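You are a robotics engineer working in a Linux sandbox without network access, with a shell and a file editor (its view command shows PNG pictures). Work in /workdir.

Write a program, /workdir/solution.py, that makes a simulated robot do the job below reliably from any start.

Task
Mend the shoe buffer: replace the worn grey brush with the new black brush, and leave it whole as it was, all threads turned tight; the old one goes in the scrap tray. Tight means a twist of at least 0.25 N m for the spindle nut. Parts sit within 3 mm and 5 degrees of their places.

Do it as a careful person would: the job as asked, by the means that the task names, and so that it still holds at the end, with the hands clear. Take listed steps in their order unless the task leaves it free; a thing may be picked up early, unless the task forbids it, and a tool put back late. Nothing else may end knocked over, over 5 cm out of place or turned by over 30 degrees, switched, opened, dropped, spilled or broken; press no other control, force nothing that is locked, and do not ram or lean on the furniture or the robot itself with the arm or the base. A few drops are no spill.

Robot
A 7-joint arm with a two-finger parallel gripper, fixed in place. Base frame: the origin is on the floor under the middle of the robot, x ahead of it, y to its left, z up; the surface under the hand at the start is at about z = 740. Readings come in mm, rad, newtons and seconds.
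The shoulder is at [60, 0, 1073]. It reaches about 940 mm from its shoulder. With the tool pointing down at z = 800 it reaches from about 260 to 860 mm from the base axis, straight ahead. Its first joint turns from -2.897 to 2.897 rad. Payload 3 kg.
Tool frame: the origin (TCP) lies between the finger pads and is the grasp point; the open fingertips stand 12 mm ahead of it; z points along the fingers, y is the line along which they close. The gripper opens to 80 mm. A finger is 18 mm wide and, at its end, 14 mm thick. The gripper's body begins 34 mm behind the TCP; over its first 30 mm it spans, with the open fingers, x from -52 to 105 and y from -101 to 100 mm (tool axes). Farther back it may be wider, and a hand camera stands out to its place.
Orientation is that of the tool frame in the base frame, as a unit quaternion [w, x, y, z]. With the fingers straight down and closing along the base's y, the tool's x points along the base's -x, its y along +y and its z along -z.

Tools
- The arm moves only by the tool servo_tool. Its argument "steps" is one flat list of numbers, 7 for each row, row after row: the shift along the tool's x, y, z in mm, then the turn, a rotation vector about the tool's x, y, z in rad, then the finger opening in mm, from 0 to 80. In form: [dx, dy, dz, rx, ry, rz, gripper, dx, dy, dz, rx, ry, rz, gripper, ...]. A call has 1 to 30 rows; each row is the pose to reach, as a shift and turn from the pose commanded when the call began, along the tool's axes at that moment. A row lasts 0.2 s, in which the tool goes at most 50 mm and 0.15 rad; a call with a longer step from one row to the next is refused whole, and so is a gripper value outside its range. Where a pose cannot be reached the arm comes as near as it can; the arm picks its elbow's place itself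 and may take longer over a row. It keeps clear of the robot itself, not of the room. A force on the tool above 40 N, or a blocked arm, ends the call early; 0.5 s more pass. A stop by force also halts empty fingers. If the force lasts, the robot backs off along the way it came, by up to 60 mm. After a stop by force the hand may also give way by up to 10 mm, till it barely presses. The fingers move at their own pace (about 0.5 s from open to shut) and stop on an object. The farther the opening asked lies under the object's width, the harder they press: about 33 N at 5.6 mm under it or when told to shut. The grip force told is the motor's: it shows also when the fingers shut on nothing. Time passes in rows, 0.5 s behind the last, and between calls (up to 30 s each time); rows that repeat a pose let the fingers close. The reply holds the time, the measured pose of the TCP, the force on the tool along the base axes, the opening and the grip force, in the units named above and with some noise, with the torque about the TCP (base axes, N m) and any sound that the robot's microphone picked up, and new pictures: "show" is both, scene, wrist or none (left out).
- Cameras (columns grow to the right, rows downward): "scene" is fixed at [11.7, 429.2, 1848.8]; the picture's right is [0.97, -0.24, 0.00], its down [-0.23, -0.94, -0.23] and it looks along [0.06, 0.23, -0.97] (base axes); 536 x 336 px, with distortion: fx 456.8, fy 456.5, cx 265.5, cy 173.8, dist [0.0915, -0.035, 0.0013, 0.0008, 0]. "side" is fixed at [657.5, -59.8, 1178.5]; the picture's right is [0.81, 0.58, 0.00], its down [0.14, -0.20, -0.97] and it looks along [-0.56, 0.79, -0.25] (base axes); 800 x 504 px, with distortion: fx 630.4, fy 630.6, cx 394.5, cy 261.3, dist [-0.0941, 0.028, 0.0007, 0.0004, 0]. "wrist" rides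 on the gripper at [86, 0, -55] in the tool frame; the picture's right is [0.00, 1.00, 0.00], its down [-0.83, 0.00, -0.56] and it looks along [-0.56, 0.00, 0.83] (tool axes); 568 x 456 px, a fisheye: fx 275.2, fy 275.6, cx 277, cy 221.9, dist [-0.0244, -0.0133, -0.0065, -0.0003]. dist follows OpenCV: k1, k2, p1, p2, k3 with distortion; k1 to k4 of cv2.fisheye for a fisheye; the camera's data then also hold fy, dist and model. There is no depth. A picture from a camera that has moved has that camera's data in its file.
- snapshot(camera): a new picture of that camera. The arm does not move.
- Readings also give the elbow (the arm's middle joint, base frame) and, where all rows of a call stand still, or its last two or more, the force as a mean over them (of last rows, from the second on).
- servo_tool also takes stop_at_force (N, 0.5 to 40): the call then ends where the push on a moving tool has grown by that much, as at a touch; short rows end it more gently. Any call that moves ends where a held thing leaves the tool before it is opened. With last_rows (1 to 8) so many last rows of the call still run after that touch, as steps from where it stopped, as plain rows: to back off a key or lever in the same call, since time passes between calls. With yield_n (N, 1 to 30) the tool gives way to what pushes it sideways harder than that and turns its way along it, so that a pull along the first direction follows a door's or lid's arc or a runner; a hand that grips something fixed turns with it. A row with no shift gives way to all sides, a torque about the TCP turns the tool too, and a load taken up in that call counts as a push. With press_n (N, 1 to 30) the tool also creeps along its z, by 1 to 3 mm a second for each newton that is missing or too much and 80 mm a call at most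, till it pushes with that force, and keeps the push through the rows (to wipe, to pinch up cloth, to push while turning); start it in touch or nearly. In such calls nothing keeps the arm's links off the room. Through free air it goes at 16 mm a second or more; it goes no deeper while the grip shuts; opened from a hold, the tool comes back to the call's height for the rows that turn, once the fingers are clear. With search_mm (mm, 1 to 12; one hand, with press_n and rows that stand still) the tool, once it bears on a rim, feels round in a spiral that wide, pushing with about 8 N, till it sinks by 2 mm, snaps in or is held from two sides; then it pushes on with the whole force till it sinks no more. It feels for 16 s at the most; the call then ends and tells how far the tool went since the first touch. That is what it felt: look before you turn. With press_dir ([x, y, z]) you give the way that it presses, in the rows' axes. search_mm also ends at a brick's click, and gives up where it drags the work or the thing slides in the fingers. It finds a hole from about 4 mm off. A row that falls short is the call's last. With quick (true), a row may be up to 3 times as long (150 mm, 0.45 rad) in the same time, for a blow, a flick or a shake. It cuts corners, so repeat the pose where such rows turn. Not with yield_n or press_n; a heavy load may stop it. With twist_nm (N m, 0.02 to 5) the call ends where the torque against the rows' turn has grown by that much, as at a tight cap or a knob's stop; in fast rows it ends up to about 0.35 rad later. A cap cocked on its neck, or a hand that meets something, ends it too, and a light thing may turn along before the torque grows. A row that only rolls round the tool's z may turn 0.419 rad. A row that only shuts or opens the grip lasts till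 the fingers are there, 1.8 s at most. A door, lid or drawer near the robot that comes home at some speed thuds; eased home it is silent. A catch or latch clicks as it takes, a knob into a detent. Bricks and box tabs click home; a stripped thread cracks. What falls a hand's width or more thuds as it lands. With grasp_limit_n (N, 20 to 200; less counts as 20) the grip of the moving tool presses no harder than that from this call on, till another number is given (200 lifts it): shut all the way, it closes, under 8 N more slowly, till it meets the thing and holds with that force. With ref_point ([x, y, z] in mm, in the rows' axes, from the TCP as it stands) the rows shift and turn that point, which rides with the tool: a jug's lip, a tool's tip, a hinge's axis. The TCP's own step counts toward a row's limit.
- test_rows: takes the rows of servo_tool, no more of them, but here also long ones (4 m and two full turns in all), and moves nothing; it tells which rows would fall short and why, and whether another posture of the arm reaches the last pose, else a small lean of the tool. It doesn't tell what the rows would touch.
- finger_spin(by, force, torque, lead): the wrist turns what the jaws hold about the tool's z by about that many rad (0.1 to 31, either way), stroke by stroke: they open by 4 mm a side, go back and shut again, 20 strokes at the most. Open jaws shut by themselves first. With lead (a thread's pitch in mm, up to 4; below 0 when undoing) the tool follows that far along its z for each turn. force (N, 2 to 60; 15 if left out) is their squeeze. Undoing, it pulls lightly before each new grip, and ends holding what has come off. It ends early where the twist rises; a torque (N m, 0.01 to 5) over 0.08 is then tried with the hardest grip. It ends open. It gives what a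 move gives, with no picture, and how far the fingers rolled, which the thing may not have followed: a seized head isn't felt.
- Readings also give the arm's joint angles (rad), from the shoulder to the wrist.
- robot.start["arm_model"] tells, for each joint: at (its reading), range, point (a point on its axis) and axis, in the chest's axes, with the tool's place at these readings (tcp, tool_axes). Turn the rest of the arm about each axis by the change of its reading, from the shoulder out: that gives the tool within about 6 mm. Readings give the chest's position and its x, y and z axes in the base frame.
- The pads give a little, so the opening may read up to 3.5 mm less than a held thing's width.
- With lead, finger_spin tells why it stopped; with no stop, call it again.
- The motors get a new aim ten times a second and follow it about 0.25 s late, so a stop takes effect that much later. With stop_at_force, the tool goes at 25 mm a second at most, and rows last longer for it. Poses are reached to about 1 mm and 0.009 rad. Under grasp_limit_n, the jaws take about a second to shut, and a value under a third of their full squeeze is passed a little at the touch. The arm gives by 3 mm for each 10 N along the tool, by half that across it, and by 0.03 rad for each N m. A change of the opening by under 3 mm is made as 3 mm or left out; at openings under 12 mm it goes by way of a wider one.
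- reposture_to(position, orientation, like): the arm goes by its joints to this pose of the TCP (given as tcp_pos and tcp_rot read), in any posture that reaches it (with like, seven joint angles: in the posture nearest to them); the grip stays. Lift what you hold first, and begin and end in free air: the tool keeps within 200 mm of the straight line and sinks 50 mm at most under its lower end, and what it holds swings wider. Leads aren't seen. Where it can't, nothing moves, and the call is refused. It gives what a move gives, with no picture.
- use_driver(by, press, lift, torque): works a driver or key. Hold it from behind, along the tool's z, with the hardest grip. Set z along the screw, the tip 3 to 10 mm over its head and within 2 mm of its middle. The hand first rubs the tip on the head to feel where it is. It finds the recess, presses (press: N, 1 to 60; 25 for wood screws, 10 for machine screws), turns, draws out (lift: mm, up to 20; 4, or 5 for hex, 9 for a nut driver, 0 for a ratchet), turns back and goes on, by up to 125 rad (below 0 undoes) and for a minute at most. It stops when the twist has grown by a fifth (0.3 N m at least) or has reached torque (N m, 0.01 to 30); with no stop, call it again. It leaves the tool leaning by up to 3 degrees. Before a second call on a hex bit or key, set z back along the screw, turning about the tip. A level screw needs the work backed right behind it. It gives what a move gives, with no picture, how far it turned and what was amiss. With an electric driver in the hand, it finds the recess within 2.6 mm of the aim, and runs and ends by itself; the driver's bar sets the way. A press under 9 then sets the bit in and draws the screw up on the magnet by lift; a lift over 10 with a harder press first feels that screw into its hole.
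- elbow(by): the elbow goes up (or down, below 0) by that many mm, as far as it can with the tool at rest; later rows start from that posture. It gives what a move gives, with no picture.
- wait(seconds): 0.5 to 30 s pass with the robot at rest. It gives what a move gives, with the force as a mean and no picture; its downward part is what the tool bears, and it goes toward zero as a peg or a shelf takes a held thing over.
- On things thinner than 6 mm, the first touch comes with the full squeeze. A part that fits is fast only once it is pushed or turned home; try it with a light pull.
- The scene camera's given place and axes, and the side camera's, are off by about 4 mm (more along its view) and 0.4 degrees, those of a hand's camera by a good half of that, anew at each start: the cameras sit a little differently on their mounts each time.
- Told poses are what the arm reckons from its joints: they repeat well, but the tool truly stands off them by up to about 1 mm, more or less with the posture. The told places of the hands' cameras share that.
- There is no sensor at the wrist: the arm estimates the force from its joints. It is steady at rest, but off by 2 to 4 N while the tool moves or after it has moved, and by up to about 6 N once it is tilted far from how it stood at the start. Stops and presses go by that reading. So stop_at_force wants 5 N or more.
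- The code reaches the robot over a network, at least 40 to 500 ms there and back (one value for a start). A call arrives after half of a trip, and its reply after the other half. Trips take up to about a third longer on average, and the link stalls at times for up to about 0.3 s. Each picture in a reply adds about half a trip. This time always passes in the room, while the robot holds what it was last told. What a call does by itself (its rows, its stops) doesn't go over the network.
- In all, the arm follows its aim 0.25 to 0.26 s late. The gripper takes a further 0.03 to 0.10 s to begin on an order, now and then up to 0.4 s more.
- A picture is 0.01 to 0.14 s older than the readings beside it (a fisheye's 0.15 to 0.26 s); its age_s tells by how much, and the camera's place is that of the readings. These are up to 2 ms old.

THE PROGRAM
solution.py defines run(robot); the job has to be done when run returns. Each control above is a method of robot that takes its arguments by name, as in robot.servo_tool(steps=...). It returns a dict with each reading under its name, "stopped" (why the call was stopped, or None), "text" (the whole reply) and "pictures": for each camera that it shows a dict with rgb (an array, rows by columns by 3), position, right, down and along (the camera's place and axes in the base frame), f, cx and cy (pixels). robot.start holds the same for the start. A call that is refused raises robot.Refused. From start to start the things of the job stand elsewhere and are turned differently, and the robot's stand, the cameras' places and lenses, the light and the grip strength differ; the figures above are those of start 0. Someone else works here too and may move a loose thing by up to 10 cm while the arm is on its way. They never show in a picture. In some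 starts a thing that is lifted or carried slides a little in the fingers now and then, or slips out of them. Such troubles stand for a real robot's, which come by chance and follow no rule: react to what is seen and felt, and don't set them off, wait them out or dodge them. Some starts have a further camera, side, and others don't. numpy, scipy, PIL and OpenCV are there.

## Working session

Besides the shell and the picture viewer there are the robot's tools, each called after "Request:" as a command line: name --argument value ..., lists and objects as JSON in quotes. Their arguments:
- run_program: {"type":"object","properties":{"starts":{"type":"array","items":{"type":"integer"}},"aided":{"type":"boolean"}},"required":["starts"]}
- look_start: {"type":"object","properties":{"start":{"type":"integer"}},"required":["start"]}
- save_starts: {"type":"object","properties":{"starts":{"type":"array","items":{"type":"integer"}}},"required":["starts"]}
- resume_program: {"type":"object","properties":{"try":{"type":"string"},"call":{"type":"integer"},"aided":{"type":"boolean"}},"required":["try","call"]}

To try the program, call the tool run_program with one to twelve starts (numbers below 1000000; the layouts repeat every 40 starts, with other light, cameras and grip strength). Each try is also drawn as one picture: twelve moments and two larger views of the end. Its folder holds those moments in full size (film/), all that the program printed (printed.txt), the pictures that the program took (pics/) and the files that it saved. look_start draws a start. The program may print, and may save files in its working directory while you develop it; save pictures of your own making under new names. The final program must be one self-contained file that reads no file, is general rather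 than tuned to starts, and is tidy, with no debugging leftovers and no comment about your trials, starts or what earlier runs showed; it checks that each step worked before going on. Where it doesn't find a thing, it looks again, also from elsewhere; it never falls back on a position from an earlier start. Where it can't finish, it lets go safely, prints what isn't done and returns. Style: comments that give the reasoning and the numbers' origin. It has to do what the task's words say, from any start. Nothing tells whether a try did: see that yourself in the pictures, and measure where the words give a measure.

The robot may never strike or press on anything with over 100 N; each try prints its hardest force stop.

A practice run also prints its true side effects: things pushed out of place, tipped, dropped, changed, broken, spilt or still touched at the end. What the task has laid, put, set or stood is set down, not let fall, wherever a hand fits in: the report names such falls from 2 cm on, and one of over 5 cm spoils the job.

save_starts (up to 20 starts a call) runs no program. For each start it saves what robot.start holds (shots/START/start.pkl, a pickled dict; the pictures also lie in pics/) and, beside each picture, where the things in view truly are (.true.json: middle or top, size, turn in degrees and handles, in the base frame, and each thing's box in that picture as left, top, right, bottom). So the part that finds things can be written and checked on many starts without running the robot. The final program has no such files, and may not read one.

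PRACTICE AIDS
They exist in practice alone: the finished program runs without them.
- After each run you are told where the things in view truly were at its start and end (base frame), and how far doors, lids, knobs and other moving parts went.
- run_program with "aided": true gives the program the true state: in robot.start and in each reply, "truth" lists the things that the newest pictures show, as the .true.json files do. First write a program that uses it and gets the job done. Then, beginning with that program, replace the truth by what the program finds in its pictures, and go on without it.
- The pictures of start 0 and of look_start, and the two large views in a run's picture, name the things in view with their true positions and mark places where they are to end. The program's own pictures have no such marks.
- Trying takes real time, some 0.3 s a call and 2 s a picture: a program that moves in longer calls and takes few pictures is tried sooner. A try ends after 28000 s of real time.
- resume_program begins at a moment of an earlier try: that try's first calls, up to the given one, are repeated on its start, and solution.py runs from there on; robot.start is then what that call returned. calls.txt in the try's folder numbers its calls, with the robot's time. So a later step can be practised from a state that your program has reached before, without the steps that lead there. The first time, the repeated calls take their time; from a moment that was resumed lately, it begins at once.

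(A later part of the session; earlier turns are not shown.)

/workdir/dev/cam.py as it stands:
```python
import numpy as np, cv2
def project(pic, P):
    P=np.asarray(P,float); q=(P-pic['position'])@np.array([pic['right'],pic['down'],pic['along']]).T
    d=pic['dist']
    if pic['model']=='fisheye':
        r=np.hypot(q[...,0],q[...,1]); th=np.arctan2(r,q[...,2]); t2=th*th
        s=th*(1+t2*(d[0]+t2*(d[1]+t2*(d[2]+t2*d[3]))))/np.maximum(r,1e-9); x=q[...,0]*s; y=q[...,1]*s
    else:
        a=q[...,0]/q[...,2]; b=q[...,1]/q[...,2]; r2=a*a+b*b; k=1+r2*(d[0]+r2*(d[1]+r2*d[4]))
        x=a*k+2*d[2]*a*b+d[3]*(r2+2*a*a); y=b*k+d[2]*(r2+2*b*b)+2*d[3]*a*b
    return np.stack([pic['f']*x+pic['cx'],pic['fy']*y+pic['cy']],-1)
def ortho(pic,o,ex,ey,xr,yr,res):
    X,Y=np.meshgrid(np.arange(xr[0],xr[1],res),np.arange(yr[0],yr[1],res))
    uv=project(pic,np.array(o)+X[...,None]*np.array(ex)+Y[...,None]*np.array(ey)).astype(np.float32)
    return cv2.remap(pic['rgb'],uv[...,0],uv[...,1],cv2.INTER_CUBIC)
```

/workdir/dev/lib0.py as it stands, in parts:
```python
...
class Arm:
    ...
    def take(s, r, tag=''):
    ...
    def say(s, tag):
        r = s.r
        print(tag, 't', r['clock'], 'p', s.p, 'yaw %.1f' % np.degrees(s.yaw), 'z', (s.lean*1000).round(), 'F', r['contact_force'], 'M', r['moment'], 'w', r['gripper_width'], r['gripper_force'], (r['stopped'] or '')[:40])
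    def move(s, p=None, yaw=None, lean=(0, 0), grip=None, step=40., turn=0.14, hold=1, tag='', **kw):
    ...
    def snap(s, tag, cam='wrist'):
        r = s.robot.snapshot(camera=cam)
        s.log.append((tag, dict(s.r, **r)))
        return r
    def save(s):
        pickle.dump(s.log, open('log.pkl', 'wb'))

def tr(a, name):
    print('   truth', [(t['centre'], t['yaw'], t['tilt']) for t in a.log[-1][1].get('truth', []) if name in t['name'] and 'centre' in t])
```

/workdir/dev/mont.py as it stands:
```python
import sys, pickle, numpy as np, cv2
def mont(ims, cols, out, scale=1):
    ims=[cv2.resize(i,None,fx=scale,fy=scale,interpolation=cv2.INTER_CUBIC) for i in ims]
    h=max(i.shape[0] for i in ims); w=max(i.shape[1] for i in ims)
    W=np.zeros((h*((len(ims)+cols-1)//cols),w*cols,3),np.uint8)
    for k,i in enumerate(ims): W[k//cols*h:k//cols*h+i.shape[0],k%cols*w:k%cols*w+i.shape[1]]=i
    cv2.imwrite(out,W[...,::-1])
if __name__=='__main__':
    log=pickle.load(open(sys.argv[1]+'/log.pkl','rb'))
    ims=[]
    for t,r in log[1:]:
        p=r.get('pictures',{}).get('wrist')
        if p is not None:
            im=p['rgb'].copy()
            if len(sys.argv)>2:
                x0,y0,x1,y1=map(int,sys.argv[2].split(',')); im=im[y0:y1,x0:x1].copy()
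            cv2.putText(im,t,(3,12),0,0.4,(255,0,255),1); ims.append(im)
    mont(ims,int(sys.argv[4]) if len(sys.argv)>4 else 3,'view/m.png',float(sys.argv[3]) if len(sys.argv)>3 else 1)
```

View /workdir/view/m.png

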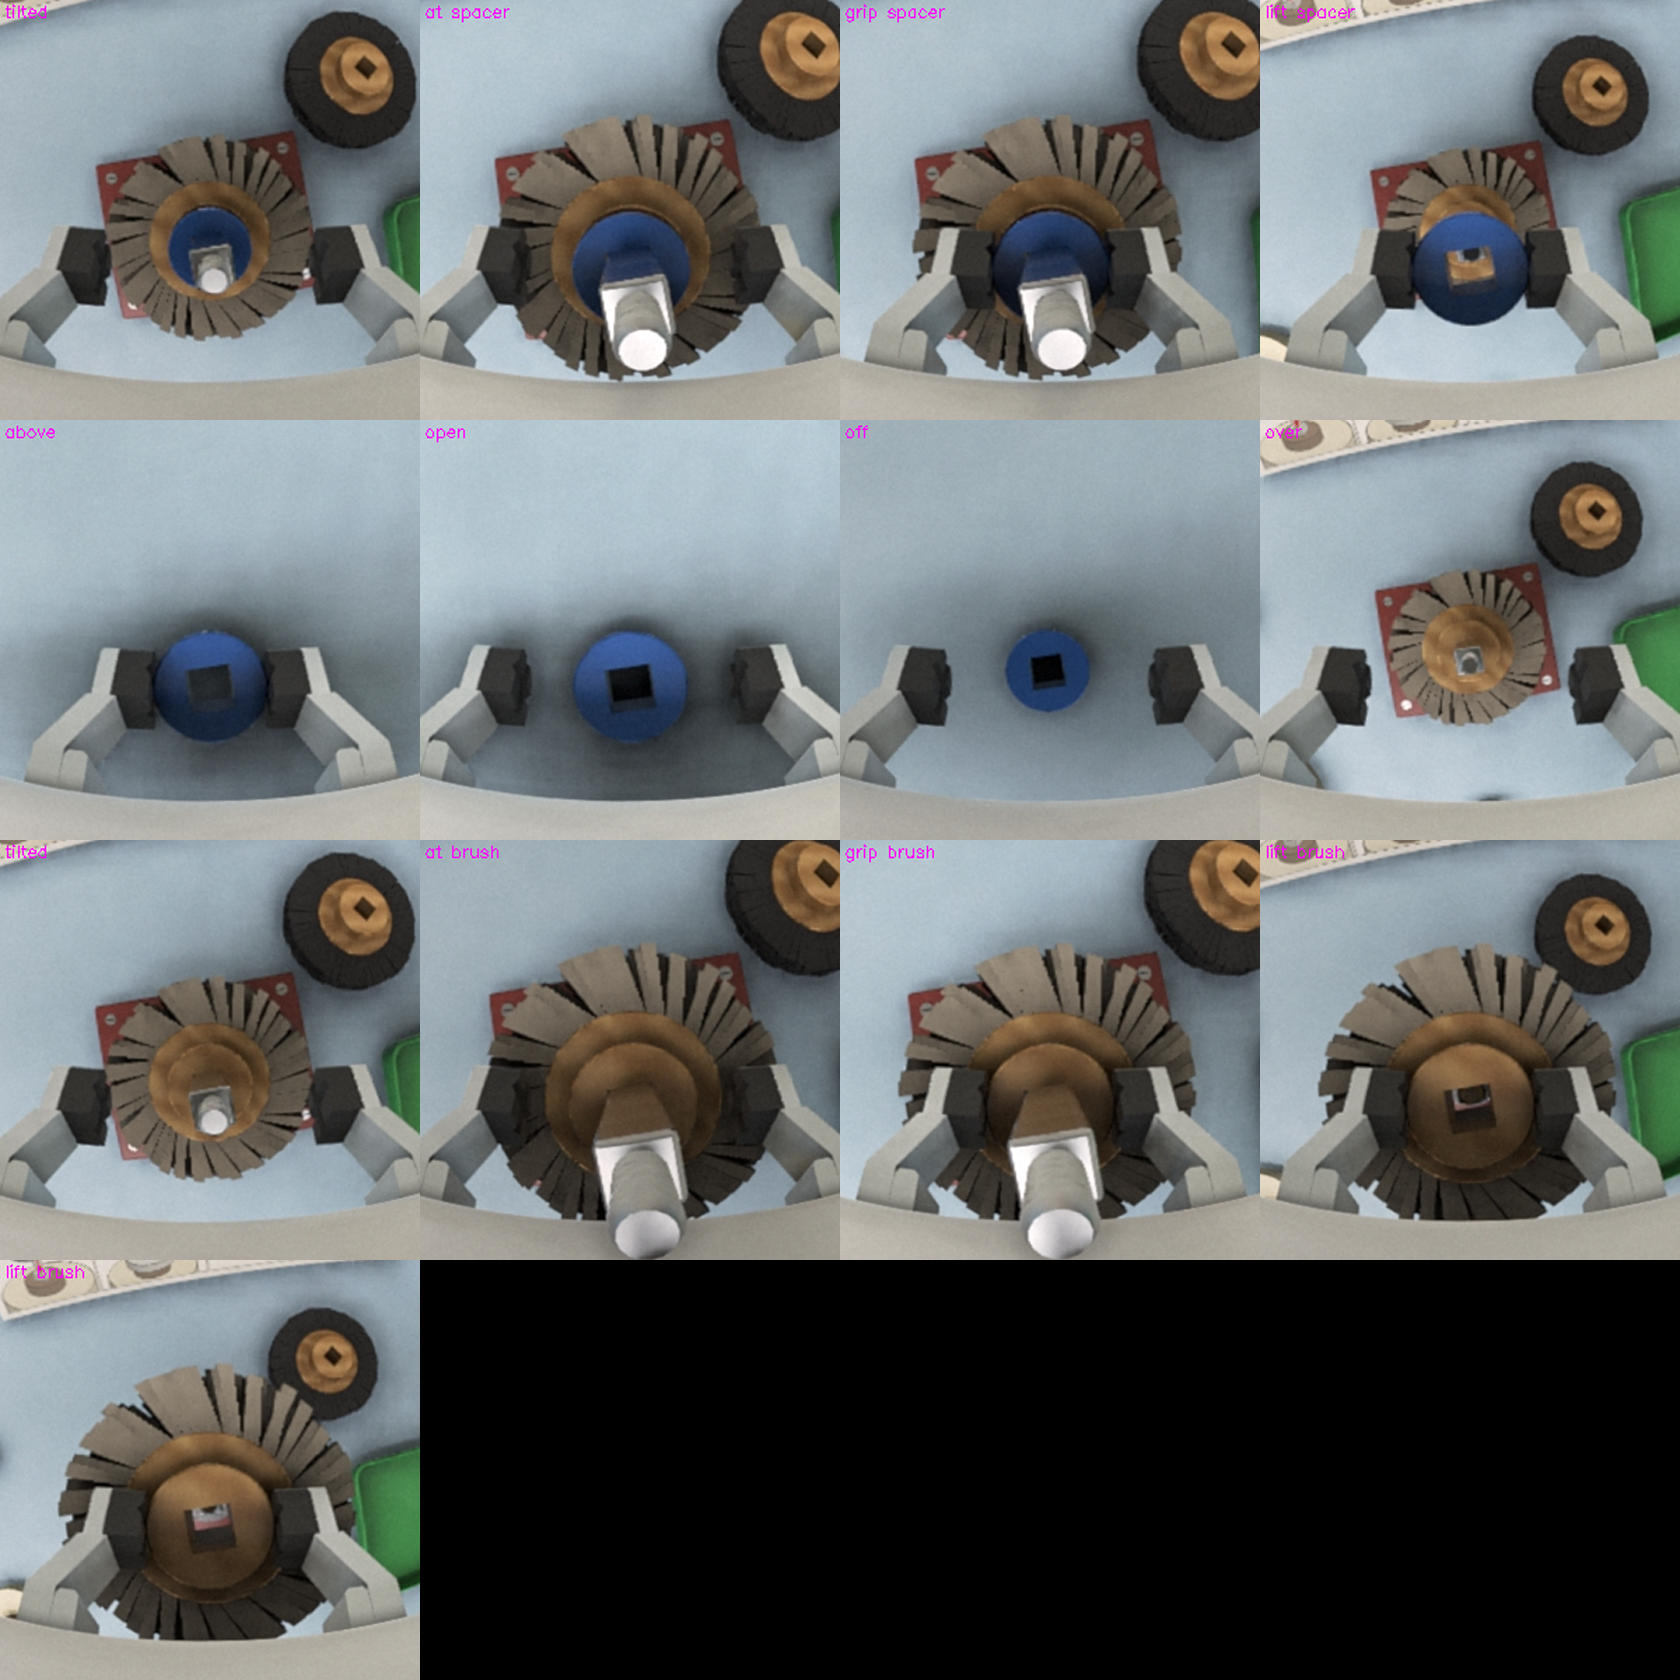

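View /workdir/view/m2.png

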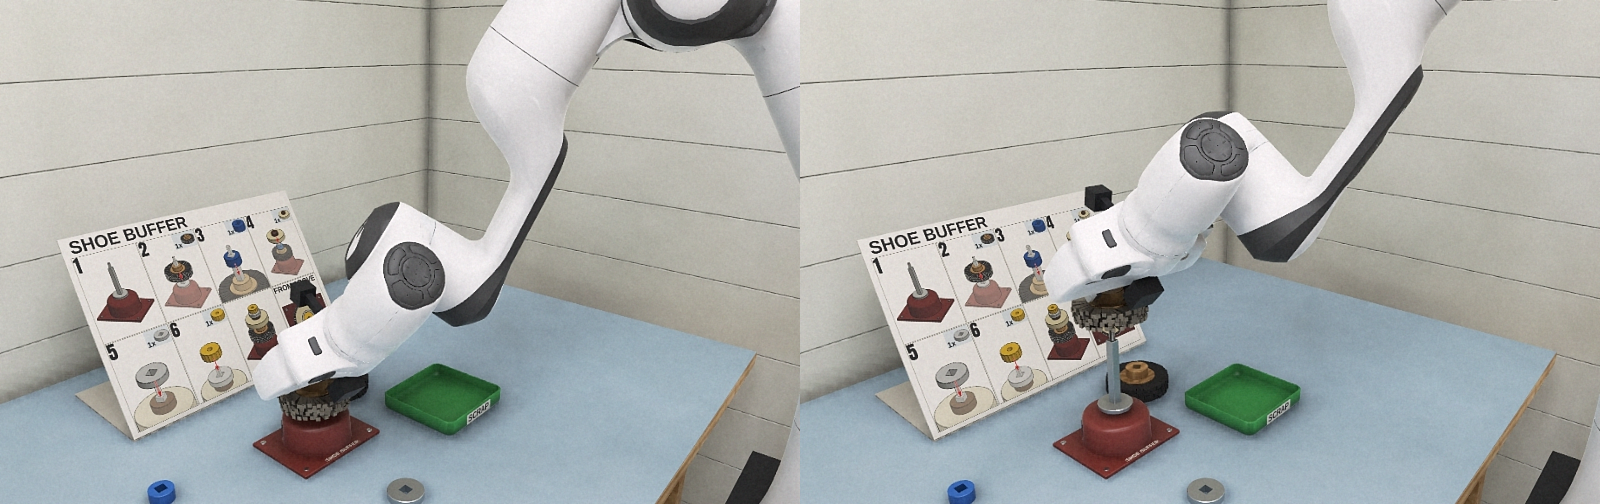

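```bash
cd /workdir; cat > dev/e6.py <<'EOF'
TH = np.radians(45)
def tl(a, p, psi, **kw):
    psi = np.radians(psi); u = np.array([np.cos(psi), np.sin(psi)])
    return a.move([p[0]-2*u[0], p[1]-2*u[1], p[2]], psi+np.pi, TH*u, **kw)
def run(robot):
    a = Arm(robot); a.grip = 0
    S = np.array([640., 230.])
    try:
        for dx, dy, dpsi in [(0,0,0),(1,0,0),(-1,0,0),(0,1,0),(0,-1,0),(2,0,0),(-2,0,0),(0,2,0),(0,-2,0),(0,0,4),(0,0,-4),(0,0,7),(0,0,-7),(0,0,12)]:
            P = S + [dx, dy]
            tl(a, [*P, 958], -10+dpsi, step=8)
            tl(a, [*P, 920], -10+dpsi, step=3, stop_at_force=7, tag=f'try {dx} {dy} {dpsi}')
            if a.r['stopped']:
                d = a.R.T @ [0, 0, -1.]
                a.take(robot.servo_tool(steps=[0,0,0,0,0,0,0]*3, press_n=8, search_mm=3, press_dir=[float(v) for v in d], show='wrist'), 'search'); a.say('  search')
                print('     ', a.r['text'].split('chest axes')[1].split('\n',1)[1]); tr(a, 'grey')
            a.move([*a.p[:2], 958], a.yaw, a.lean, step=8, stop_at_force=15)
    finally:
        a.save()
EOF
cat dev/lib0.py dev/e6.py > solution.py; tail -1 runs/008_start1/calls.txt
```

```text
168 463.2 s snapshot
```

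Request:
resume_program --try "008_start1" --call 168 --aided true

```text
start 1: the program ran to its end; ended at 659 s after 52 calls; force stops 0; side effects: sb worn is still touched; picture: runs/009_start1/film.png
truly, at the start (base frame, mm): black brush middle [722.0, 110.0, 759.0], turned 127.0 degrees; polishing disc middle [640.0, 230.0, 871.0], turned -90.0 degrees; clamp plate middle [640.0, 230.0, 891.0], turned -90.0 degrees; spindle nut middle [640.0, 230.0, 905.0], turned -90.0 degrees; worn grey brush middle [640.0, 230.0, 821.0], turned -90.0 degrees; scrap top [565.0, 40.0, 744.0], turned -90.0 degrees
truly, at the end (base frame, mm): black brush middle [722.0, 110.0, 759.0], turned 127.0 degrees; spindle spacer middle [689.0, 441.0, 748.0], turned -90.0 degrees; polishing disc middle [520.0, 431.0, 755.0], turned -90.0 degrees; clamp plate middle [471.0, 241.0, 745.0], turned -90.0 degrees; spindle nut middle [469.0, 331.0, 749.0], turned 73.0 degrees; worn grey brush middle [643.0, 230.0, 937.0], turned -82.0 degrees; scrap top [565.0, 40.0, 744.0], turned -90.0 degrees; scrap tray middle [565.0, 40.0, 752.0], turned -90.0 degrees; shoe buffer leaflet middle [921.0, 196.0, 873.0], turned -90.0 degrees
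ar: 10, the hardest at 67 N
   truth [([640.0, 230.0, 831.0], -92.0, 1)]
try 0 -2 0 t 578.8 p [638.4 228.9 936.1] yaw 170.1 z [ 774. -131.] F [-1.4, -0.4, -0.8] M [0.3, -0.21, 0.28] w 35.1 32.0 stopped in row 10: the force on the tool
  search t 587.8 p [637.8 229.9 855.5] yaw 170.6 z [ 765. -137.] F [-1.4, -1.1, -2.0] M [0.44, -0.16, 0.33] w 35.1 31.5 
      stops so far: 10, the hardest at 67 N
   truth [([640.0, 230.0, 831.0], -92.0, 1)]
try 0 0 4 t 597.1 p [638.  230.1 920. ] yaw 173.9 z [781. -80.] F [-1.8, -1.4, -1.3] M [0.39, -0.26, 0.17] w 35.1 31.5 
try 0 0 -4 t 603.3 p [637.9 230.  935.2] yaw 165.7 z [ 760. -192.] F [-0.9, -2.6, -0.6] M [0.34, -0.06, 0.16] w 35.1 31.6 stopped in row 11: the force on the tool
  search t 608.0 p [636.8 229.8 928.4] yaw 167.6 z [ 776. -157.] F [-1.3, -1.6, 0.4] M [0.33, -0.24, 0.24] w 35.1 31.5 stopped in row 3: it sank and bears agai
      stops so far: 10, the hardest at 67 N
stopped in row 3: it sank and bears again, or is held from two sides; the commanded pose is now the measured one
   truth [([639.0, 230.0, 905.0], -94.0, 2)]
try 0 0 7 t 613.9 p [638.1 229.6 934.7] yaw 177.0 z [783. -43.] F [-1.1, -2.3, -0.2] M [0.2, -0.15, 0.19] w 35.1 31.7 stopped in row 11: the force on the tool
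  search t 623.3 p [637.8 229.6 855.3] yaw 175.5 z [787. -55.] F [-2.2, -2.0, -1.5] M [0.43, -0.25, 0.46] w 35.1 31.6 
      stops so far: 10, the hardest at 67 N
   truth [([640.0, 230.0, 832.0], -87.0, 0)]
try 0 0 -7 t 632.4 p [638.6 230.6 935. ] yaw 162.7 z [ 752. -233.] F [-1.2, -1.9, 0.1] M [0.23, -0.32, 0.16] w 35.1 32.1 stopped in row 11: the force on the tool
  search t 639.0 p [640.7 228.8 933.6] yaw 163.8 z [ 762. -200.] F [-1.2, -1.9, -0.3] M [0.17, -0.19, 0.11] w 35.2 31.9 stopped in row 3: it sank and bears agai
      stops so far: 10, the hardest at 67 N
stopped in row 3: it sank and bears again, or is held from two sides; the commanded pose is now the measured one
   truth [([642.0, 230.0, 911.0], -97.0, 5)]
try 0 0 12 t 644.8 p [638.2 229.6 936.2] yaw 182.2 z [784.  26.] F [-1.5, -2.5, 0.4] M [0.24, -0.2, 0.35] w 35.1 32.0 stopped in row 10: the force on the tool
  search t 657.0 p [641.8 229.  931.7] yaw 180.1 z [797.  11.] F [-1.6, -2.9, -0.2] M [0.22, -0.2, 0.3] w 35.2 32.2 stopped in row 3: it sank and bears agai
      stops so far: 10, the hardest at 67 N
stopped in row 3: it sank and bears again, or is held from two sides; the commanded pose is now the measured one
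   truth [([642.0, 230.0, 910.0], -82.0, 7)]
```

```bash
cd /workdir; cut -c1-330 runs/009_start1/printed.txt | sed 's/stops so far.*//' | grep -v '^ *$'
```

```text
try 0 0 0 t 467.2 p [638.4 230.1 930.7] yaw 170.1 z [ 771. -133.] F [-2.4, -2.1, -0.7] M [0.4, -0.16, 0.41] w 35.2 32.0 stopped in row 11: the force on the tool
  search t 479.7 p [637.9 230.1 851.1] yaw 170.1 z [ 771. -135.] F [-5.2, -2.8, -0.5] M [0.37, -0.12, 0.3] w 35.2 32.0 
   truth [([640.0, 231.0, 831.0], -89.0, 1)]
try 1 0 0 t 488.7 p [638.8 230.2 930.9] yaw 169.6 z [ 772. -143.] F [-3.3, -3.4, 0.4] M [0.21, -0.07, 0.25] w 35.2 31.7 stopped in row 11: the force on the tool
  search t 497.3 p [637.7 229.4 850.9] yaw 169.0 z [ 804. -129.] F [-0.4, -1.2, -0.6] M [0.42, -0.11, 0.3] w 35.2 32.1 
   truth [([640.0, 230.0, 831.0], -90.0, 1)]
try -1 0 0 t 506.8 p [637.7 230.2 920.4] yaw 169.8 z [ 777. -142.] F [0.8, -0.7, 0.3] M [0.46, -0.29, 0.19] w 35.2 32.1 
try 0 1 0 t 513.4 p [638.  230.2 920.4] yaw 169.7 z [ 771. -140.] F [-1.9, -4.9, 0.0] M [0.29, 0.07, 0.3] w 35.1 31.8 
try 0 -1 0 t 520.1 p [638.1 229.8 920.4] yaw 169.8 z [ 773. -139.] F [-2.3, 1.5, -1.2] M [0.34, -0.32, 0.35] w 35.1 31.5 
try 2 0 0 t 525.9 p [639.9 230.6 935.8] yaw 170.2 z [ 772. -130.] F [-1.1, -1.9, -0.4] M [0.17, -0.25, 0.17] w 35.1 31.8 stopped in row 10: the force on the tool
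  search t 534.5 p [637.9 229.2 855.7] yaw 171.0 z [791. -99.] F [-0.7, -3.2, -1.5] M [0.26, 0.05, 0.34] w 35.1 32.0 
   truth [([640.0, 230.0, 831.0], -90.0, 1)]
try -2 0 0 t 543.7 p [636.5 230.1 924.5] yaw 170.1 z [ 777. -138.] F [-2.0, -1.7, -0.5] M [0.39, -0.22, 0.37] w 35.1 31.3 stopped in row 14: the force on the tool
  search t 552.1 p [637.7 229.9 845.2] yaw 169.4 z [ 774. -144.] F [-1.9, -2.4, -0.2] M [0.47, -0.18, 0.28] w 35.1 32.4 
   truth [([640.0, 230.0, 821.0], -93.0, 0)]
try 0 2 0 t 561.0 p [638.5 231.5 935.9] yaw 170.1 z [ 768. -141.] F [-2.0, -4.6, 1.2] M [0.57, 0.05, 0.22] w 35.1 32.0 stopped in row 10: the force on the tool
  search t 570.2 p [637.7 229.1 855.5] yaw 169.8 z [ 773. -110.] F [-0.5, -1.4, 0.0] M [0.25, -0.05, 0.31] w 35.1 31.6 
   truth [([640.0, 230.0, 831.0], -92.0, 1)]
try 0 -2 0 t 578.8 p [638.4 228.9 936.1] yaw 170.1 z [ 774. -131.] F [-1.4, -0.4, -0.8] M [0.3, -0.21, 0.28] w 35.1 32.0 stopped in row 10: the force on the tool
  search t 587.8 p [637.8 229.9 855.5] yaw 170.6 z [ 765. -137.] F [-1.4, -1.1, -2.0] M [0.44, -0.16, 0.33] w 35.1 31.5 
   truth [([640.0, 230.0, 831.0], -92.0, 1)]
try 0 0 4 t 597.1 p [638.  230.1 920. ] yaw 173.9 z [781. -80.] F [-1.8, -1.4, -1.3] M [0.39, -0.26, 0.17] w 35.1 31.5 
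try 0 0 -4 t 603.3 p [637.9 230.  935.2] yaw 165.7 z [ 760. -192.] F [-0.9, -2.6, -0.6] M [0.34, -0.06, 0.16] w 35.1 31.6 stopped in row 11: the force on the tool
  search t 608.0 p [636.8 229.8 928.4] yaw 167.6 z [ 776. -157.] F [-1.3, -1.6, 0.4] M [0.33, -0.24, 0.24] w 35.1 31.5 stopped in row 3: it sank and bears agai
stopped in row 3: it sank and bears again, or is held from two sides; the commanded pose is now the measured one
   truth [([639.0, 230.0, 905.0], -94.0, 2)]
try 0 0 7 t 613.9 p [638.1 229.6 934.7] yaw 177.0 z [783. -43.] F [-1.1, -2.3, -0.2] M [0.2, -0.15, 0.19] w 35.1 31.7 stopped in row 11: the force on the tool
  search t 623.3 p [637.8 229.6 855.3] yaw 175.5 z [787. -55.] F [-2.2, -2.0, -1.5] M [0.43, -0.25, 0.46] w 35.1 31.6 
   truth [([640.0, 230.0, 832.0], -87.0, 0)]
try 0 0 -7 t 632.4 p [638.6 230.6 935. ] yaw 162.7 z [ 752. -233.] F [-1.2, -1.9, 0.1] M [0.23, -0.32, 0.16] w 35.1 32.1 stopped in row 11: the force on the tool
  search t 639.0 p [640.7 228.8 933.6] yaw 163.8 z [ 762. -200.] F [-1.2, -1.9, -0.3] M [0.17, -0.19, 0.11] w 35.2 31.9 stopped in row 3: it sank and bears agai
stopped in row 3: it sank and bears again, or is held from two sides; the commanded pose is now the measured one
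   truth [([642.0, 230.0, 911.0], -97.0, 5)]
try 0 0 12 t 644.8 p [638.2 229.6 936.2] yaw 182.2 z [784.  26.] F [-1.5, -2.5, 0.4] M [0.24, -0.2, 0.35] w 35.1 32.0 stopped in row 10: the force on the tool
  search t 657.0 p [641.8 229.  931.7] yaw 180.1 z [797.  11.] F [-1.6, -2.9, -0.2] M [0.22, -0.2, 0.3] w 35.2 32.2 stopped in row 3: it sank and bears agai
stopped in row 3: it sank and bears again, or is held from two sides; the commanded pose is now the measured one
   truth [([642.0, 230.0, 910.0], -82.0, 7)]
```

```bash
cd /workdir; cat > dev/e7.py <<'EOF'
def roll(a, ang, grip, per=0.4, pre=0, post=1, tag='', **kw):
    n = int(np.ceil(abs(ang)/per))
    rows = [[0,0,0,0,0,0,grip]]*pre + [[0,0,0,0,0,ang*k/n,grip] for k in range(1, n+1)]
    rows += [rows[-1]]*post
    a.grip = grip
    a.take(a.robot.servo_tool(steps=[float(v) for r in rows for v in r], **kw), tag)
    if tag: a.say(tag); print('     ', a.r['joint angles'], a.r['text'].split('chest axes')[1].split('\n',1)[1:])
def run(robot):
    a = Arm(robot)
    S = np.array([640., 230.]); az = np.arctan2(S[1], S[0]-60)
    y0 = az - 1.6; ST = 1.5*np.pi
    try:
        a.move([*S, 1000], y0); a.move([*S, 910], y0, grip=52, step=15, tag='at')
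        for k in range(9):
            roll(a, -ST, 0, pre=1, tag=f'undo {k}', show='wrist'); tr(a, 'nut')
            if k >= 7:
                z = a.p[2]; a.move([*S, z+6], step=2, stop_at_force=6, tag='pull')
                if not a.r['stopped']: break
            roll(a, ST, 52, pre=1)
            a.move([*S, 910+(k+1)*1.25*.75], y0, tag='re')
        a.move([*S, 945], step=5, tag='lift', show='wrist'); tr(a, 'nut')
        roll(a, ST/2, 0); a.move([*S, 940], y0+ST, tag='ready')
        a.move([*S, 910], step=2, stop_at_force=6, tag='down', show='wrist'); tr(a, 'nut')
        z = a.p[2]
        for k in range(7):
            roll(a, ST, 0, pre=1, tag=f'do {k}', show='wrist', twist_nm=0.4, **({'press_n': 5} if k == 0 else {})); tr(a, 'nut')
            if a.r['stopped']: break
            roll(a, -ST, 52, pre=1)
            a.move([*S, z-(k+1)*1.25*.75], y0+ST, tag='re')
    finally:
        a.save()
EOF
cat dev/lib0.py dev/e7.py > solution.py
```

```text
(no output)
```

Request:
run_program --starts '[1]' --aided true

```text
start 1: the program ran to its end; ended at 121 s after 44 calls; force stops 0; side effects: none; picture: runs/010_start1/film.png
truly, at the start (base frame, mm): black brush middle [722.0, 110.0, 759.0], turned 127.0 degrees; polishing disc middle [640.0, 230.0, 871.0], turned -90.0 degrees; clamp plate middle [640.0, 230.0, 891.0], turned -90.0 degrees; spindle nut middle [640.0, 230.0, 905.0], turned -90.0 degrees; worn grey brush middle [640.0, 230.0, 821.0], turned -90.0 degrees; scrap top [565.0, 40.0, 744.0], turned -90.0 degrees
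truly, at the end (base frame, mm): black brush middle [722.0, 110.0, 759.0], turned 127.0 degrees; polishing disc middle [640.0, 230.0, 871.0], turned -90.0 degrees; clamp plate middle [640.0, 230.0, 891.0], turned -90.0 degrees; spindle nut middle [640.0, 230.0, 912.0], turned -58.0 degrees; worn grey brush middle [640.0, 230.0, 821.0], turned -90.0 degrees; scrap top [565.0, 40.0, 744.0], turned -90.0 degrees; scrap tray middle [565.0, 40.0, 752.0], turned -90.0 degrees; shoe buffer leaflet middle [921.0, 196.0, 873.0], turned -90.0 degrees
 911.0], 5.0, 0)]
re t 64.2 p [640.4 230.1 916.2] yaw -70.0 z [1. 2.] F [0.3, 0.1, -0.2] M [0.16, 0.01, 0.12] w 52.3 0.1 
undo 7 t 67.8 p [641.2 229.8 917.3] yaw 200.3 z [4. 3.] F [2.3, -0.6, 1.4] M [0.2, 0.23, -0.02] w 36.3 32.1 
      [-0.592, 0.792, 1.119, 1.871, -0.836, 1.037, -2.613] []
   truth [([640.0, 230.0, 912.0], -85.0, 0)]
pull t 68.9 p [641.2 229.8 917.4] yaw 200.2 z [6. 3.] F [3.5, -0.4, -1.3] M [0.2, 0.2, -0.01] w 36.3 31.6 stopped in row 2: the force on the tool 
re t 73.7 p [639.7 230.6 916.9] yaw -69.6 z [ 1. -6.] F [0.7, -0.4, 0.9] M [0.2, 0.19, 0.04] w 52.3 0.1 
undo 8 t 77.3 p [641.6 230.1 918.1] yaw 200.5 z [ 3. -4.] F [6.8, 1.1, -0.1] M [0.04, 0.12, 0.16] w 36.3 31.8 
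      [-0.585, 0.785, 1.115, 1.868, -0.833, 1.042, -2.616] []
   truth [([639.0, 230.0, 913.0], -174.0, 1)]
pull t 78.6 p [641.1 230.  920.2] yaw 200.7 z [ 0. -2.] F [4.6, 1.1, -1.6] M [0.21, 0.09, -0.03] w 36.3 32.5 stopped in row 3: the force on the tool 
re t 83.4 p [640.  230.1 918.6] yaw -69.6 z [1. 2.] F [0.4, 0.5, 1.0] M [0.04, 0.15, 0.08] w 52.3 0.0 
lift t 85.3 p [640.3 230.  945.1] yaw -70.2 z [-0. -7.] F [0.4, -0.6, 0.1] M [0.14, -0.01, 0.04] w 52.3 0.0 
   truth [([640.0, 230.0, 912.0], -175.0, 0)]
ready t 99.5 p [639.7 229.8 940.2] yaw 199.6 z [2. 2.] F [0.5, 0.2, -0.5] M [0.3, 0.14, 0.08] w 0.0 19.2 
down t 101.2 p [640.2 229.7 933.9] yaw 199.7 z [2. 2.] F [0.4, -0.3, 0.4] M [0.08, 0.15, 0.12] w 0.0 19.7 stopped in row 6: the force on the tool 
   truth [([640.0, 231.0, 912.0], -175.0, 0)]
do 0 t 105.5 p [640.7 230.6 933. ] yaw -70.6 z [5. 4.] F [2.5, 2.4, 3.9] M [0.06, 0.07, 0.16] w 0.0 19.7 
      [1.475, 1.091, -1.403, 1.833, 1.14, 1.302, 0.972] []
   truth [([640.0, 230.0, 912.0], -34.0, 0)]
re t 110.7 p [639.8 229.9 933.2] yaw 200.1 z [-2. -0.] F [-0.4, 0.1, 0.9] M [0.22, 0.15, 0.05] w 51.6 0.0 
do 1 t 114.5 p [639.6 229.5 933.6] yaw -70.0 z [ 0. -3.] F [0.4, 0.2, 0.4] M [0.07, 0.2, 0.19] w 0.0 24.8 
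      [1.477, 1.093, -1.407, 1.834, 1.133, 1.306, 0.965] []
   truth [([640.0, 230.0, 912.0], -40.0, 0)]
re t 119.5 p [639.8 229.9 931.9] yaw 199.6 z [-1.  6.] F [0.3, 0.2, -0.3] M [0.07, 0.18, 0.04] w 51.5 0.0 
do 2 t 121.3 p [639.7 230.4 933.1] yaw 155.9 z [-5.  5.] F [-0.1, -0.1, 0.4] M [0.13, -0.01, -0.04] w 0.0 25.0 stopped in row 4: the held thing left th
      [1.23, 0.62, -0.958, 1.883, 0.621, 0.972, -2.735] ['stopped in row 4: the held thing left the tool; the commanded pose is now the measured one']
   truth [([640.0, 230.0, 912.0], -58.0, 0)]
```

```bash
cd /workdir; cut -c1-200 runs/010_start1/printed.txt | head -32
```

```text
at t 5.2 p [640.3 229.9 910.3] yaw -69.8 z [3. 0.] F [1.2, 0.2, 0.9] M [0.14, 0.27, 0.14] w 52.0 0.0 
undo 0 t 8.8 p [641.1 229.5 911.5] yaw 200.4 z [4. 1.] F [3.9, 0.3, 1.2] M [0.24, 0.17, 0.13] w 36.7 32.0 
      [-0.599, 0.82, 1.131, 1.868, -0.871, 1.049, -2.597] []
   truth [([640.0, 230.0, 906.0], -179.0, 0)]
re t 13.4 p [639.8 229.7 910.2] yaw -69.8 z [-4. -2.] F [0.2, -0.4, -0.3] M [0.19, 0.15, -0.01] w 51.7 0.0 
undo 1 t 17.0 p [641.  229.6 911.2] yaw 200.5 z [6. 1.] F [4.5, 0.6, 0.9] M [0.11, 0.29, 0.22] w 36.7 31.7 
      [-0.597, 0.817, 1.129, 1.871, -0.869, 1.044, -2.597] []
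   truth [([640.0, 230.0, 907.0], 92.0, 0)]
re t 22.0 p [639.8 229.7 911.7] yaw -69.8 z [ 2. -1.] F [1.0, -0.4, -0.8] M [0.26, 0.09, 0.2] w 51.6 0.0 
undo 2 t 25.6 p [641.4 229.7 912.8] yaw 200.5 z [ 2. -2.] F [6.7, 0.2, 1.2] M [0.21, 0.02, 0.06] w 36.4 31.1 
      [-0.595, 0.815, 1.129, 1.868, -0.862, 1.047, -2.602] []
   truth [([640.0, 230.0, 908.0], 3.0, 0)]
re t 30.6 p [639.7 228.9 912.8] yaw -69.9 z [-2.  4.] F [0.1, 0.8, -0.1] M [-0.03, -0.05, 0.04] w 52.4 0.0 
undo 3 t 34.2 p [640.8 229.4 913.9] yaw 200.0 z [6. 3.] F [4.2, 0.6, 1.6] M [0.1, -0.01, 0.29] w 36.3 32.0 
      [-0.6, 0.808, 1.129, 1.874, -0.859, 1.04, -2.597] []
   truth [([640.0, 230.0, 909.0], -86.0, 0)]
re t 39.2 p [640.4 230.3 913.8] yaw -69.7 z [1. 4.] F [0.1, -0.1, -0.7] M [0.27, 0.03, 0.09] w 52.3 0.1 
undo 4 t 42.8 p [641.7 229.6 914.6] yaw 200.3 z [4. 3.] F [4.0, -4.2, -0.5] M [0.34, 0.27, 0.21] w 36.3 31.9 
      [-0.595, 0.808, 1.127, 1.868, -0.853, 1.045, -2.604] []
   truth [([640.0, 230.0, 910.0], -176.0, 0)]
re t 47.4 p [639.8 229.9 914.9] yaw -69.9 z [-2. -3.] F [1.1, 0.3, -0.2] M [0.18, 0.17, 0.04] w 52.3 0.1 
undo 5 t 51.0 p [641.  229.6 915.9] yaw 200.3 z [-0.  2.] F [2.8, 0.0, 2.1] M [0.42, -0.02, 0.21] w 36.3 32.7 
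      [-0.588, 0.792, 1.115, 1.868, -0.833, 1.04, -2.615] []
   truth [([640.0, 230.0, 910.0], 94.0, 0)]
re t 55.6 p [638.9 229.8 915.2] yaw -69.8 z [-3. -5.] F [0.5, -0.6, 0.3] M [0.17, 0.13, 0.13] w 52.3 0.1 
undo 6 t 59.2 p [641.7 229.8 916.6] yaw 200.1 z [4. 3.] F [6.1, -2.1, 0.5] M [0.68, 0.2, 0.03] w 36.3 32.0 
      [-0.592, 0.794, 1.121, 1.869, -0.838, 1.038, -2.608] []
   truth [([640.0, 230.0, 911.0], 5.0, 0)]
re t 64.2 p [640.4 230.1 916.2] yaw -70.0 z [1. 2.] F [0.3, 0.1, -0.2] M [0.16, 0.01, 0.12] w 52.3 0.1 
undo 7 t 67.8 p [641.2 229.8 917.3] yaw 200.3 z [4. 3.] F [2.3, -0.6, 1.4] M [0.2, 0.23, -0.02] w 36.3 32.1 
      [-0.592, 0.792, 1.119, 1.871, -0.836, 1.037, -2.613] []
   truth [([640.0, 230.0, 912.0], -85.0, 0)]
```

```bash
cd /workdir; grep -n ' 78.6' runs/010_start1/calls.txt; cat > dev/e8.py <<'EOF'
def extra(a): print('     ', a.r['joint angles'], a.r['text'].split('chest axes')[1].split('\n',1)[1:])
def run(robot):
    a = Arm(robot); a.grip = 0
    S = np.array([640., 230.]); az = np.arctan2(S[1], S[0]-60)
    try:
        a.move([*S, 945], step=5, tag='lift', show='wrist'); tr(a, 'nut')
        a.move([*S, 945], az+0.8, tag='ready'); extra(a)
        a.move([S[0]+0.7, S[1]+0.7, 931], step=5, tag='ready')
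        a.move([S[0]+0.7, S[1]+0.7, 910], step=2, stop_at_force=6, tag='down', show='wrist'); tr(a, 'nut')
        if a.p[2] > 922:
            a.take(robot.servo_tool(steps=[0,0,0,0,0,0,0]*3, press_n=8, search_mm=3, show='wrist'), 'search'); a.say('  search'); extra(a); tr(a, 'nut')
        for k in range(8):
            r = a.take(robot.finger_spin(by=6.28 if k < 2 else 31, force=20, lead=1.25, torque=0.5), 'spin'); a.say('spin'); extra(a)
            a.snap('after spin'); tr(a, 'nut')
            if r['stopped']: break
    finally:
        a.save()
EOF
cat dev/lib0.py dev/e8.py > solution.py
```

```text
29:29 78.6 s servo_tool
```

Request:
resume_program --try "010_start1" --call 29 --aided true

```text
start 1: the program ran to its end; ended at 263 s after 13 calls; force stops 0; side effects: none; picture: runs/011_start1/film.png
truly, at the start (base frame, mm): black brush middle [722.0, 110.0, 759.0], turned 127.0 degrees; polishing disc middle [640.0, 230.0, 871.0], turned -90.0 degrees; clamp plate middle [640.0, 230.0, 891.0], turned -90.0 degrees; spindle nut middle [640.0, 230.0, 905.0], turned -90.0 degrees; worn grey brush middle [640.0, 230.0, 821.0], turned -90.0 degrees; scrap top [565.0, 40.0, 744.0], turned -90.0 degrees
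truly, at the end (base frame, mm): black brush middle [722.0, 110.0, 759.0], turned 127.0 degrees; polishing disc middle [640.0, 230.0, 871.0], turned -90.0 degrees; clamp plate middle [640.0, 230.0, 891.0], turned -90.0 degrees; spindle nut middle [640.0, 230.0, 905.0], turned -4.0 degrees; worn grey brush middle [640.0, 230.0, 821.0], turned -90.0 degrees; scrap top [565.0, 40.0, 744.0], turned -90.0 degrees; scrap tray middle [565.0, 40.0, 752.0], turned -90.0 degrees; shoe buffer leaflet middle [921.0, 196.0, 873.0], turned -90.0 degrees
lift t 80.4 p [637.4 230.1 944.6] yaw 200.3 z [ 0. -2.] F [0.2, -0.5, -0.4] M [0.15, 0.08, 0.04] w 36.3 32.1 
   truth [([635.0, 230.0, 940.0], -175.0, 1)]
ready t 84.6 p [640.5 229.6 944.5] yaw 67.6 z [-1.  2.] F [0.8, 0.3, -0.9] M [0.17, 0.2, 0.19] w 36.3 31.8 
      [-0.339, 0.503, 0.789, 1.894, -0.438, 0.927, -0.522] []
ready t 86.0 p [640.5 230.6 931. ] yaw 67.6 z [-1.  2.] F [0.3, 0.1, 0.4] M [-0.01, 0.18, 0.04] w 36.3 32.0 
down t 87.7 p [640.3 230.9 925.6] yaw 67.6 z [-1.  2.] F [1.4, -0.1, 1.4] M [0.21, 0.22, 0.33] w 36.3 31.8 stopped in row 6: the force on the tool 
   truth [([640.0, 233.0, 921.0], 53.0, 1)]
  search t 91.8 p [640.2 227.7 917. ] yaw 67.6 z [-1.  4.] F [0.5, -0.1, 1.1] M [0.01, 0.01, -0.03] w 36.3 32.0 stopped in row 3: it sank and bears agai
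      [-0.314, 0.541, 0.75, 1.909, -0.471, 0.876, -0.504] ['stopped in row 3: it sank and bears again, or is held from two sides; the commanded pose is now the measured one']
   truth [([640.0, 230.0, 912.0], 53.0, 0)]
spin t 120.2 p [640.6 229.4 915.5] yaw 67.2 z [-1.  2.] F [0.5, 0.2, -0.5] M [0.09, 0.1, 0.01] w 55.5 0.2 
      [-0.127, 0.476, 0.543, 1.913, -0.321, 0.838, -0.588] ['fingers rolled: 6.283\nstrokes: 4']
   truth [([640.0, 230.0, 911.0], 52.0, 0)]
spin t 149.8 p [640.9 229.1 914.3] yaw 67.2 z [ 1. 13.] F [0.5, 0.0, 0.5] M [0.22, 0.27, 0.29] w 55.5 0.2 
      [-0.028, 0.452, 0.429, 1.923, -0.236, 0.812, -0.646] ['fingers rolled: 6.283\nstrokes: 4']
   truth [([640.0, 230.0, 910.0], 52.0, 0)]
spin t 215.0 p [640.8 229.6 910.5] yaw -83.2 z [-3. 11.] F [0.3, 0.1, -0.4] M [0.08, -0.09, 0.13] w 55.5 0.2 
      [0.478, 0.424, -0.11, 1.925, 0.079, 0.794, 1.775] ['fingers rolled: 18.326\nstrokes: 7']
   truth [([640.0, 230.0, 906.0], 82.0, 0)]
spin t 263.2 p [641.2 229.4 909. ] yaw 37.1 z [11. 10.] F [0.7, 0.4, -0.2] M [0.09, 0.17, 0.01] w 55.9 0.1 the twist at the wrist rose to the torqu
      [0.183, 0.428, 0.202, 1.937, -0.112, 0.773, -0.199] ['fingers rolled: 8.273\nstrokes: 5\nstopped: the twist at the wrist rose to the torque asked for']
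   truth [([640.0, 230.0, 905.0], -4.0, 0)]
```

```bash
cd /workdir; cut -c1-300 runs/011_start1/printed.txt | head -14
```

```text
lift t 80.4 p [637.4 230.1 944.6] yaw 200.3 z [ 0. -2.] F [0.2, -0.5, -0.4] M [0.15, 0.08, 0.04] w 36.3 32.1 
   truth [([635.0, 230.0, 940.0], -175.0, 1)]
ready t 84.6 p [640.5 229.6 944.5] yaw 67.6 z [-1.  2.] F [0.8, 0.3, -0.9] M [0.17, 0.2, 0.19] w 36.3 31.8 
      [-0.339, 0.503, 0.789, 1.894, -0.438, 0.927, -0.522] []
ready t 86.0 p [640.5 230.6 931. ] yaw 67.6 z [-1.  2.] F [0.3, 0.1, 0.4] M [-0.01, 0.18, 0.04] w 36.3 32.0 
down t 87.7 p [640.3 230.9 925.6] yaw 67.6 z [-1.  2.] F [1.4, -0.1, 1.4] M [0.21, 0.22, 0.33] w 36.3 31.8 stopped in row 6: the force on the tool 
   truth [([640.0, 233.0, 921.0], 53.0, 1)]
  search t 91.8 p [640.2 227.7 917. ] yaw 67.6 z [-1.  4.] F [0.5, -0.1, 1.1] M [0.01, 0.01, -0.03] w 36.3 32.0 stopped in row 3: it sank and bears agai
      [-0.314, 0.541, 0.75, 1.909, -0.471, 0.876, -0.504] ['stopped in row 3: it sank and bears again, or is held from two sides; the commanded pose is now the measured one']
   truth [([640.0, 230.0, 912.0], 53.0, 0)]
spin t 120.2 p [640.6 229.4 915.5] yaw 67.2 z [-1.  2.] F [0.5, 0.2, -0.5] M [0.09, 0.1, 0.01] w 55.5 0.2 
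      [-0.127, 0.476, 0.543, 1.913, -0.321, 0.838, -0.588] ['fingers rolled: 6.283\nstrokes: 4']
   truth [([640.0, 230.0, 911.0], 52.0, 0)]
spin t 149.8 p [640.9 229.1 914.3] yaw 67.2 z [ 1. 13.] F [0.5, 0.0, 0.5] M [0.22, 0.27, 0.29] w 55.5 0.2 
```

```bash
cd /workdir; python3 - <<'EOF'
import pickle,sys,cv2,numpy as np
sys.path.insert(0,'dev')
from mont import mont
from cam import *
from scipy.spatial.transform import Rotation as Ro
np.set_printoptions(precision=2,suppress=True,linewidth=200)
ims=[]
for i in (1,4,5,8,10,12,16,24):
    s=pickle.load(open(f'shots/{i}/start.pkl','rb')); w=s['pictures']['wrist']
    q=s['tcp_rot']; R=Ro.from_quat([*q[1:],q[0]]).as_matrix()
    uv=project(w,np.array(s['tcp_pos'])+np.array([[9,-40,12],[9,40,12],[9,-40,-8],[9,40,-8],[-9,40,-8],[-9,-40,-8]])@R.T)
    im=w['rgb']; 
    a=cv2.resize(im[280:360,130:200],None,fx=5,fy=5,interpolation=cv2.INTER_CUBIC); b=cv2.resize(im[280:360,360:430],None,fx=5,fy=5,interpolation=cv2.INTER_CUBIC)
    for u,v in uv:
        for im2,x0 in ((a,130),(b,360)): cv2.circle(im2,(int((u-x0+.5)*5),int((v-280+.5)*5)),3,(255,0,0),-1)
    for im2 in (a,b):
        for k in range(0,400,50): cv2.line(im2,(0,k),(350,k),(0,255,255),1); cv2.line(im2,(k,0),(k,400),(0,255,255),1)
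    ims.append(np.hstack([a,b])); print(i,(R.T@(w['position']-s['tcp_pos'])))
mont(ims,2,'view/m.png',1)
EOF
```

```text
1 [ 86.29   1.01 -54.17]
4 [ 85.1    0.97 -54.  ]
5 [ 86.    -0.79 -54.  ]
8 [ 84.29   0.64 -54.14]
10 [ 86.4  -0.6 -54.1]
12 [ 86.9  -0.4 -54. ]
16 [ 85.1   -1.54 -54.2 ]
24 [ 84.8   1.4 -53.8]
```

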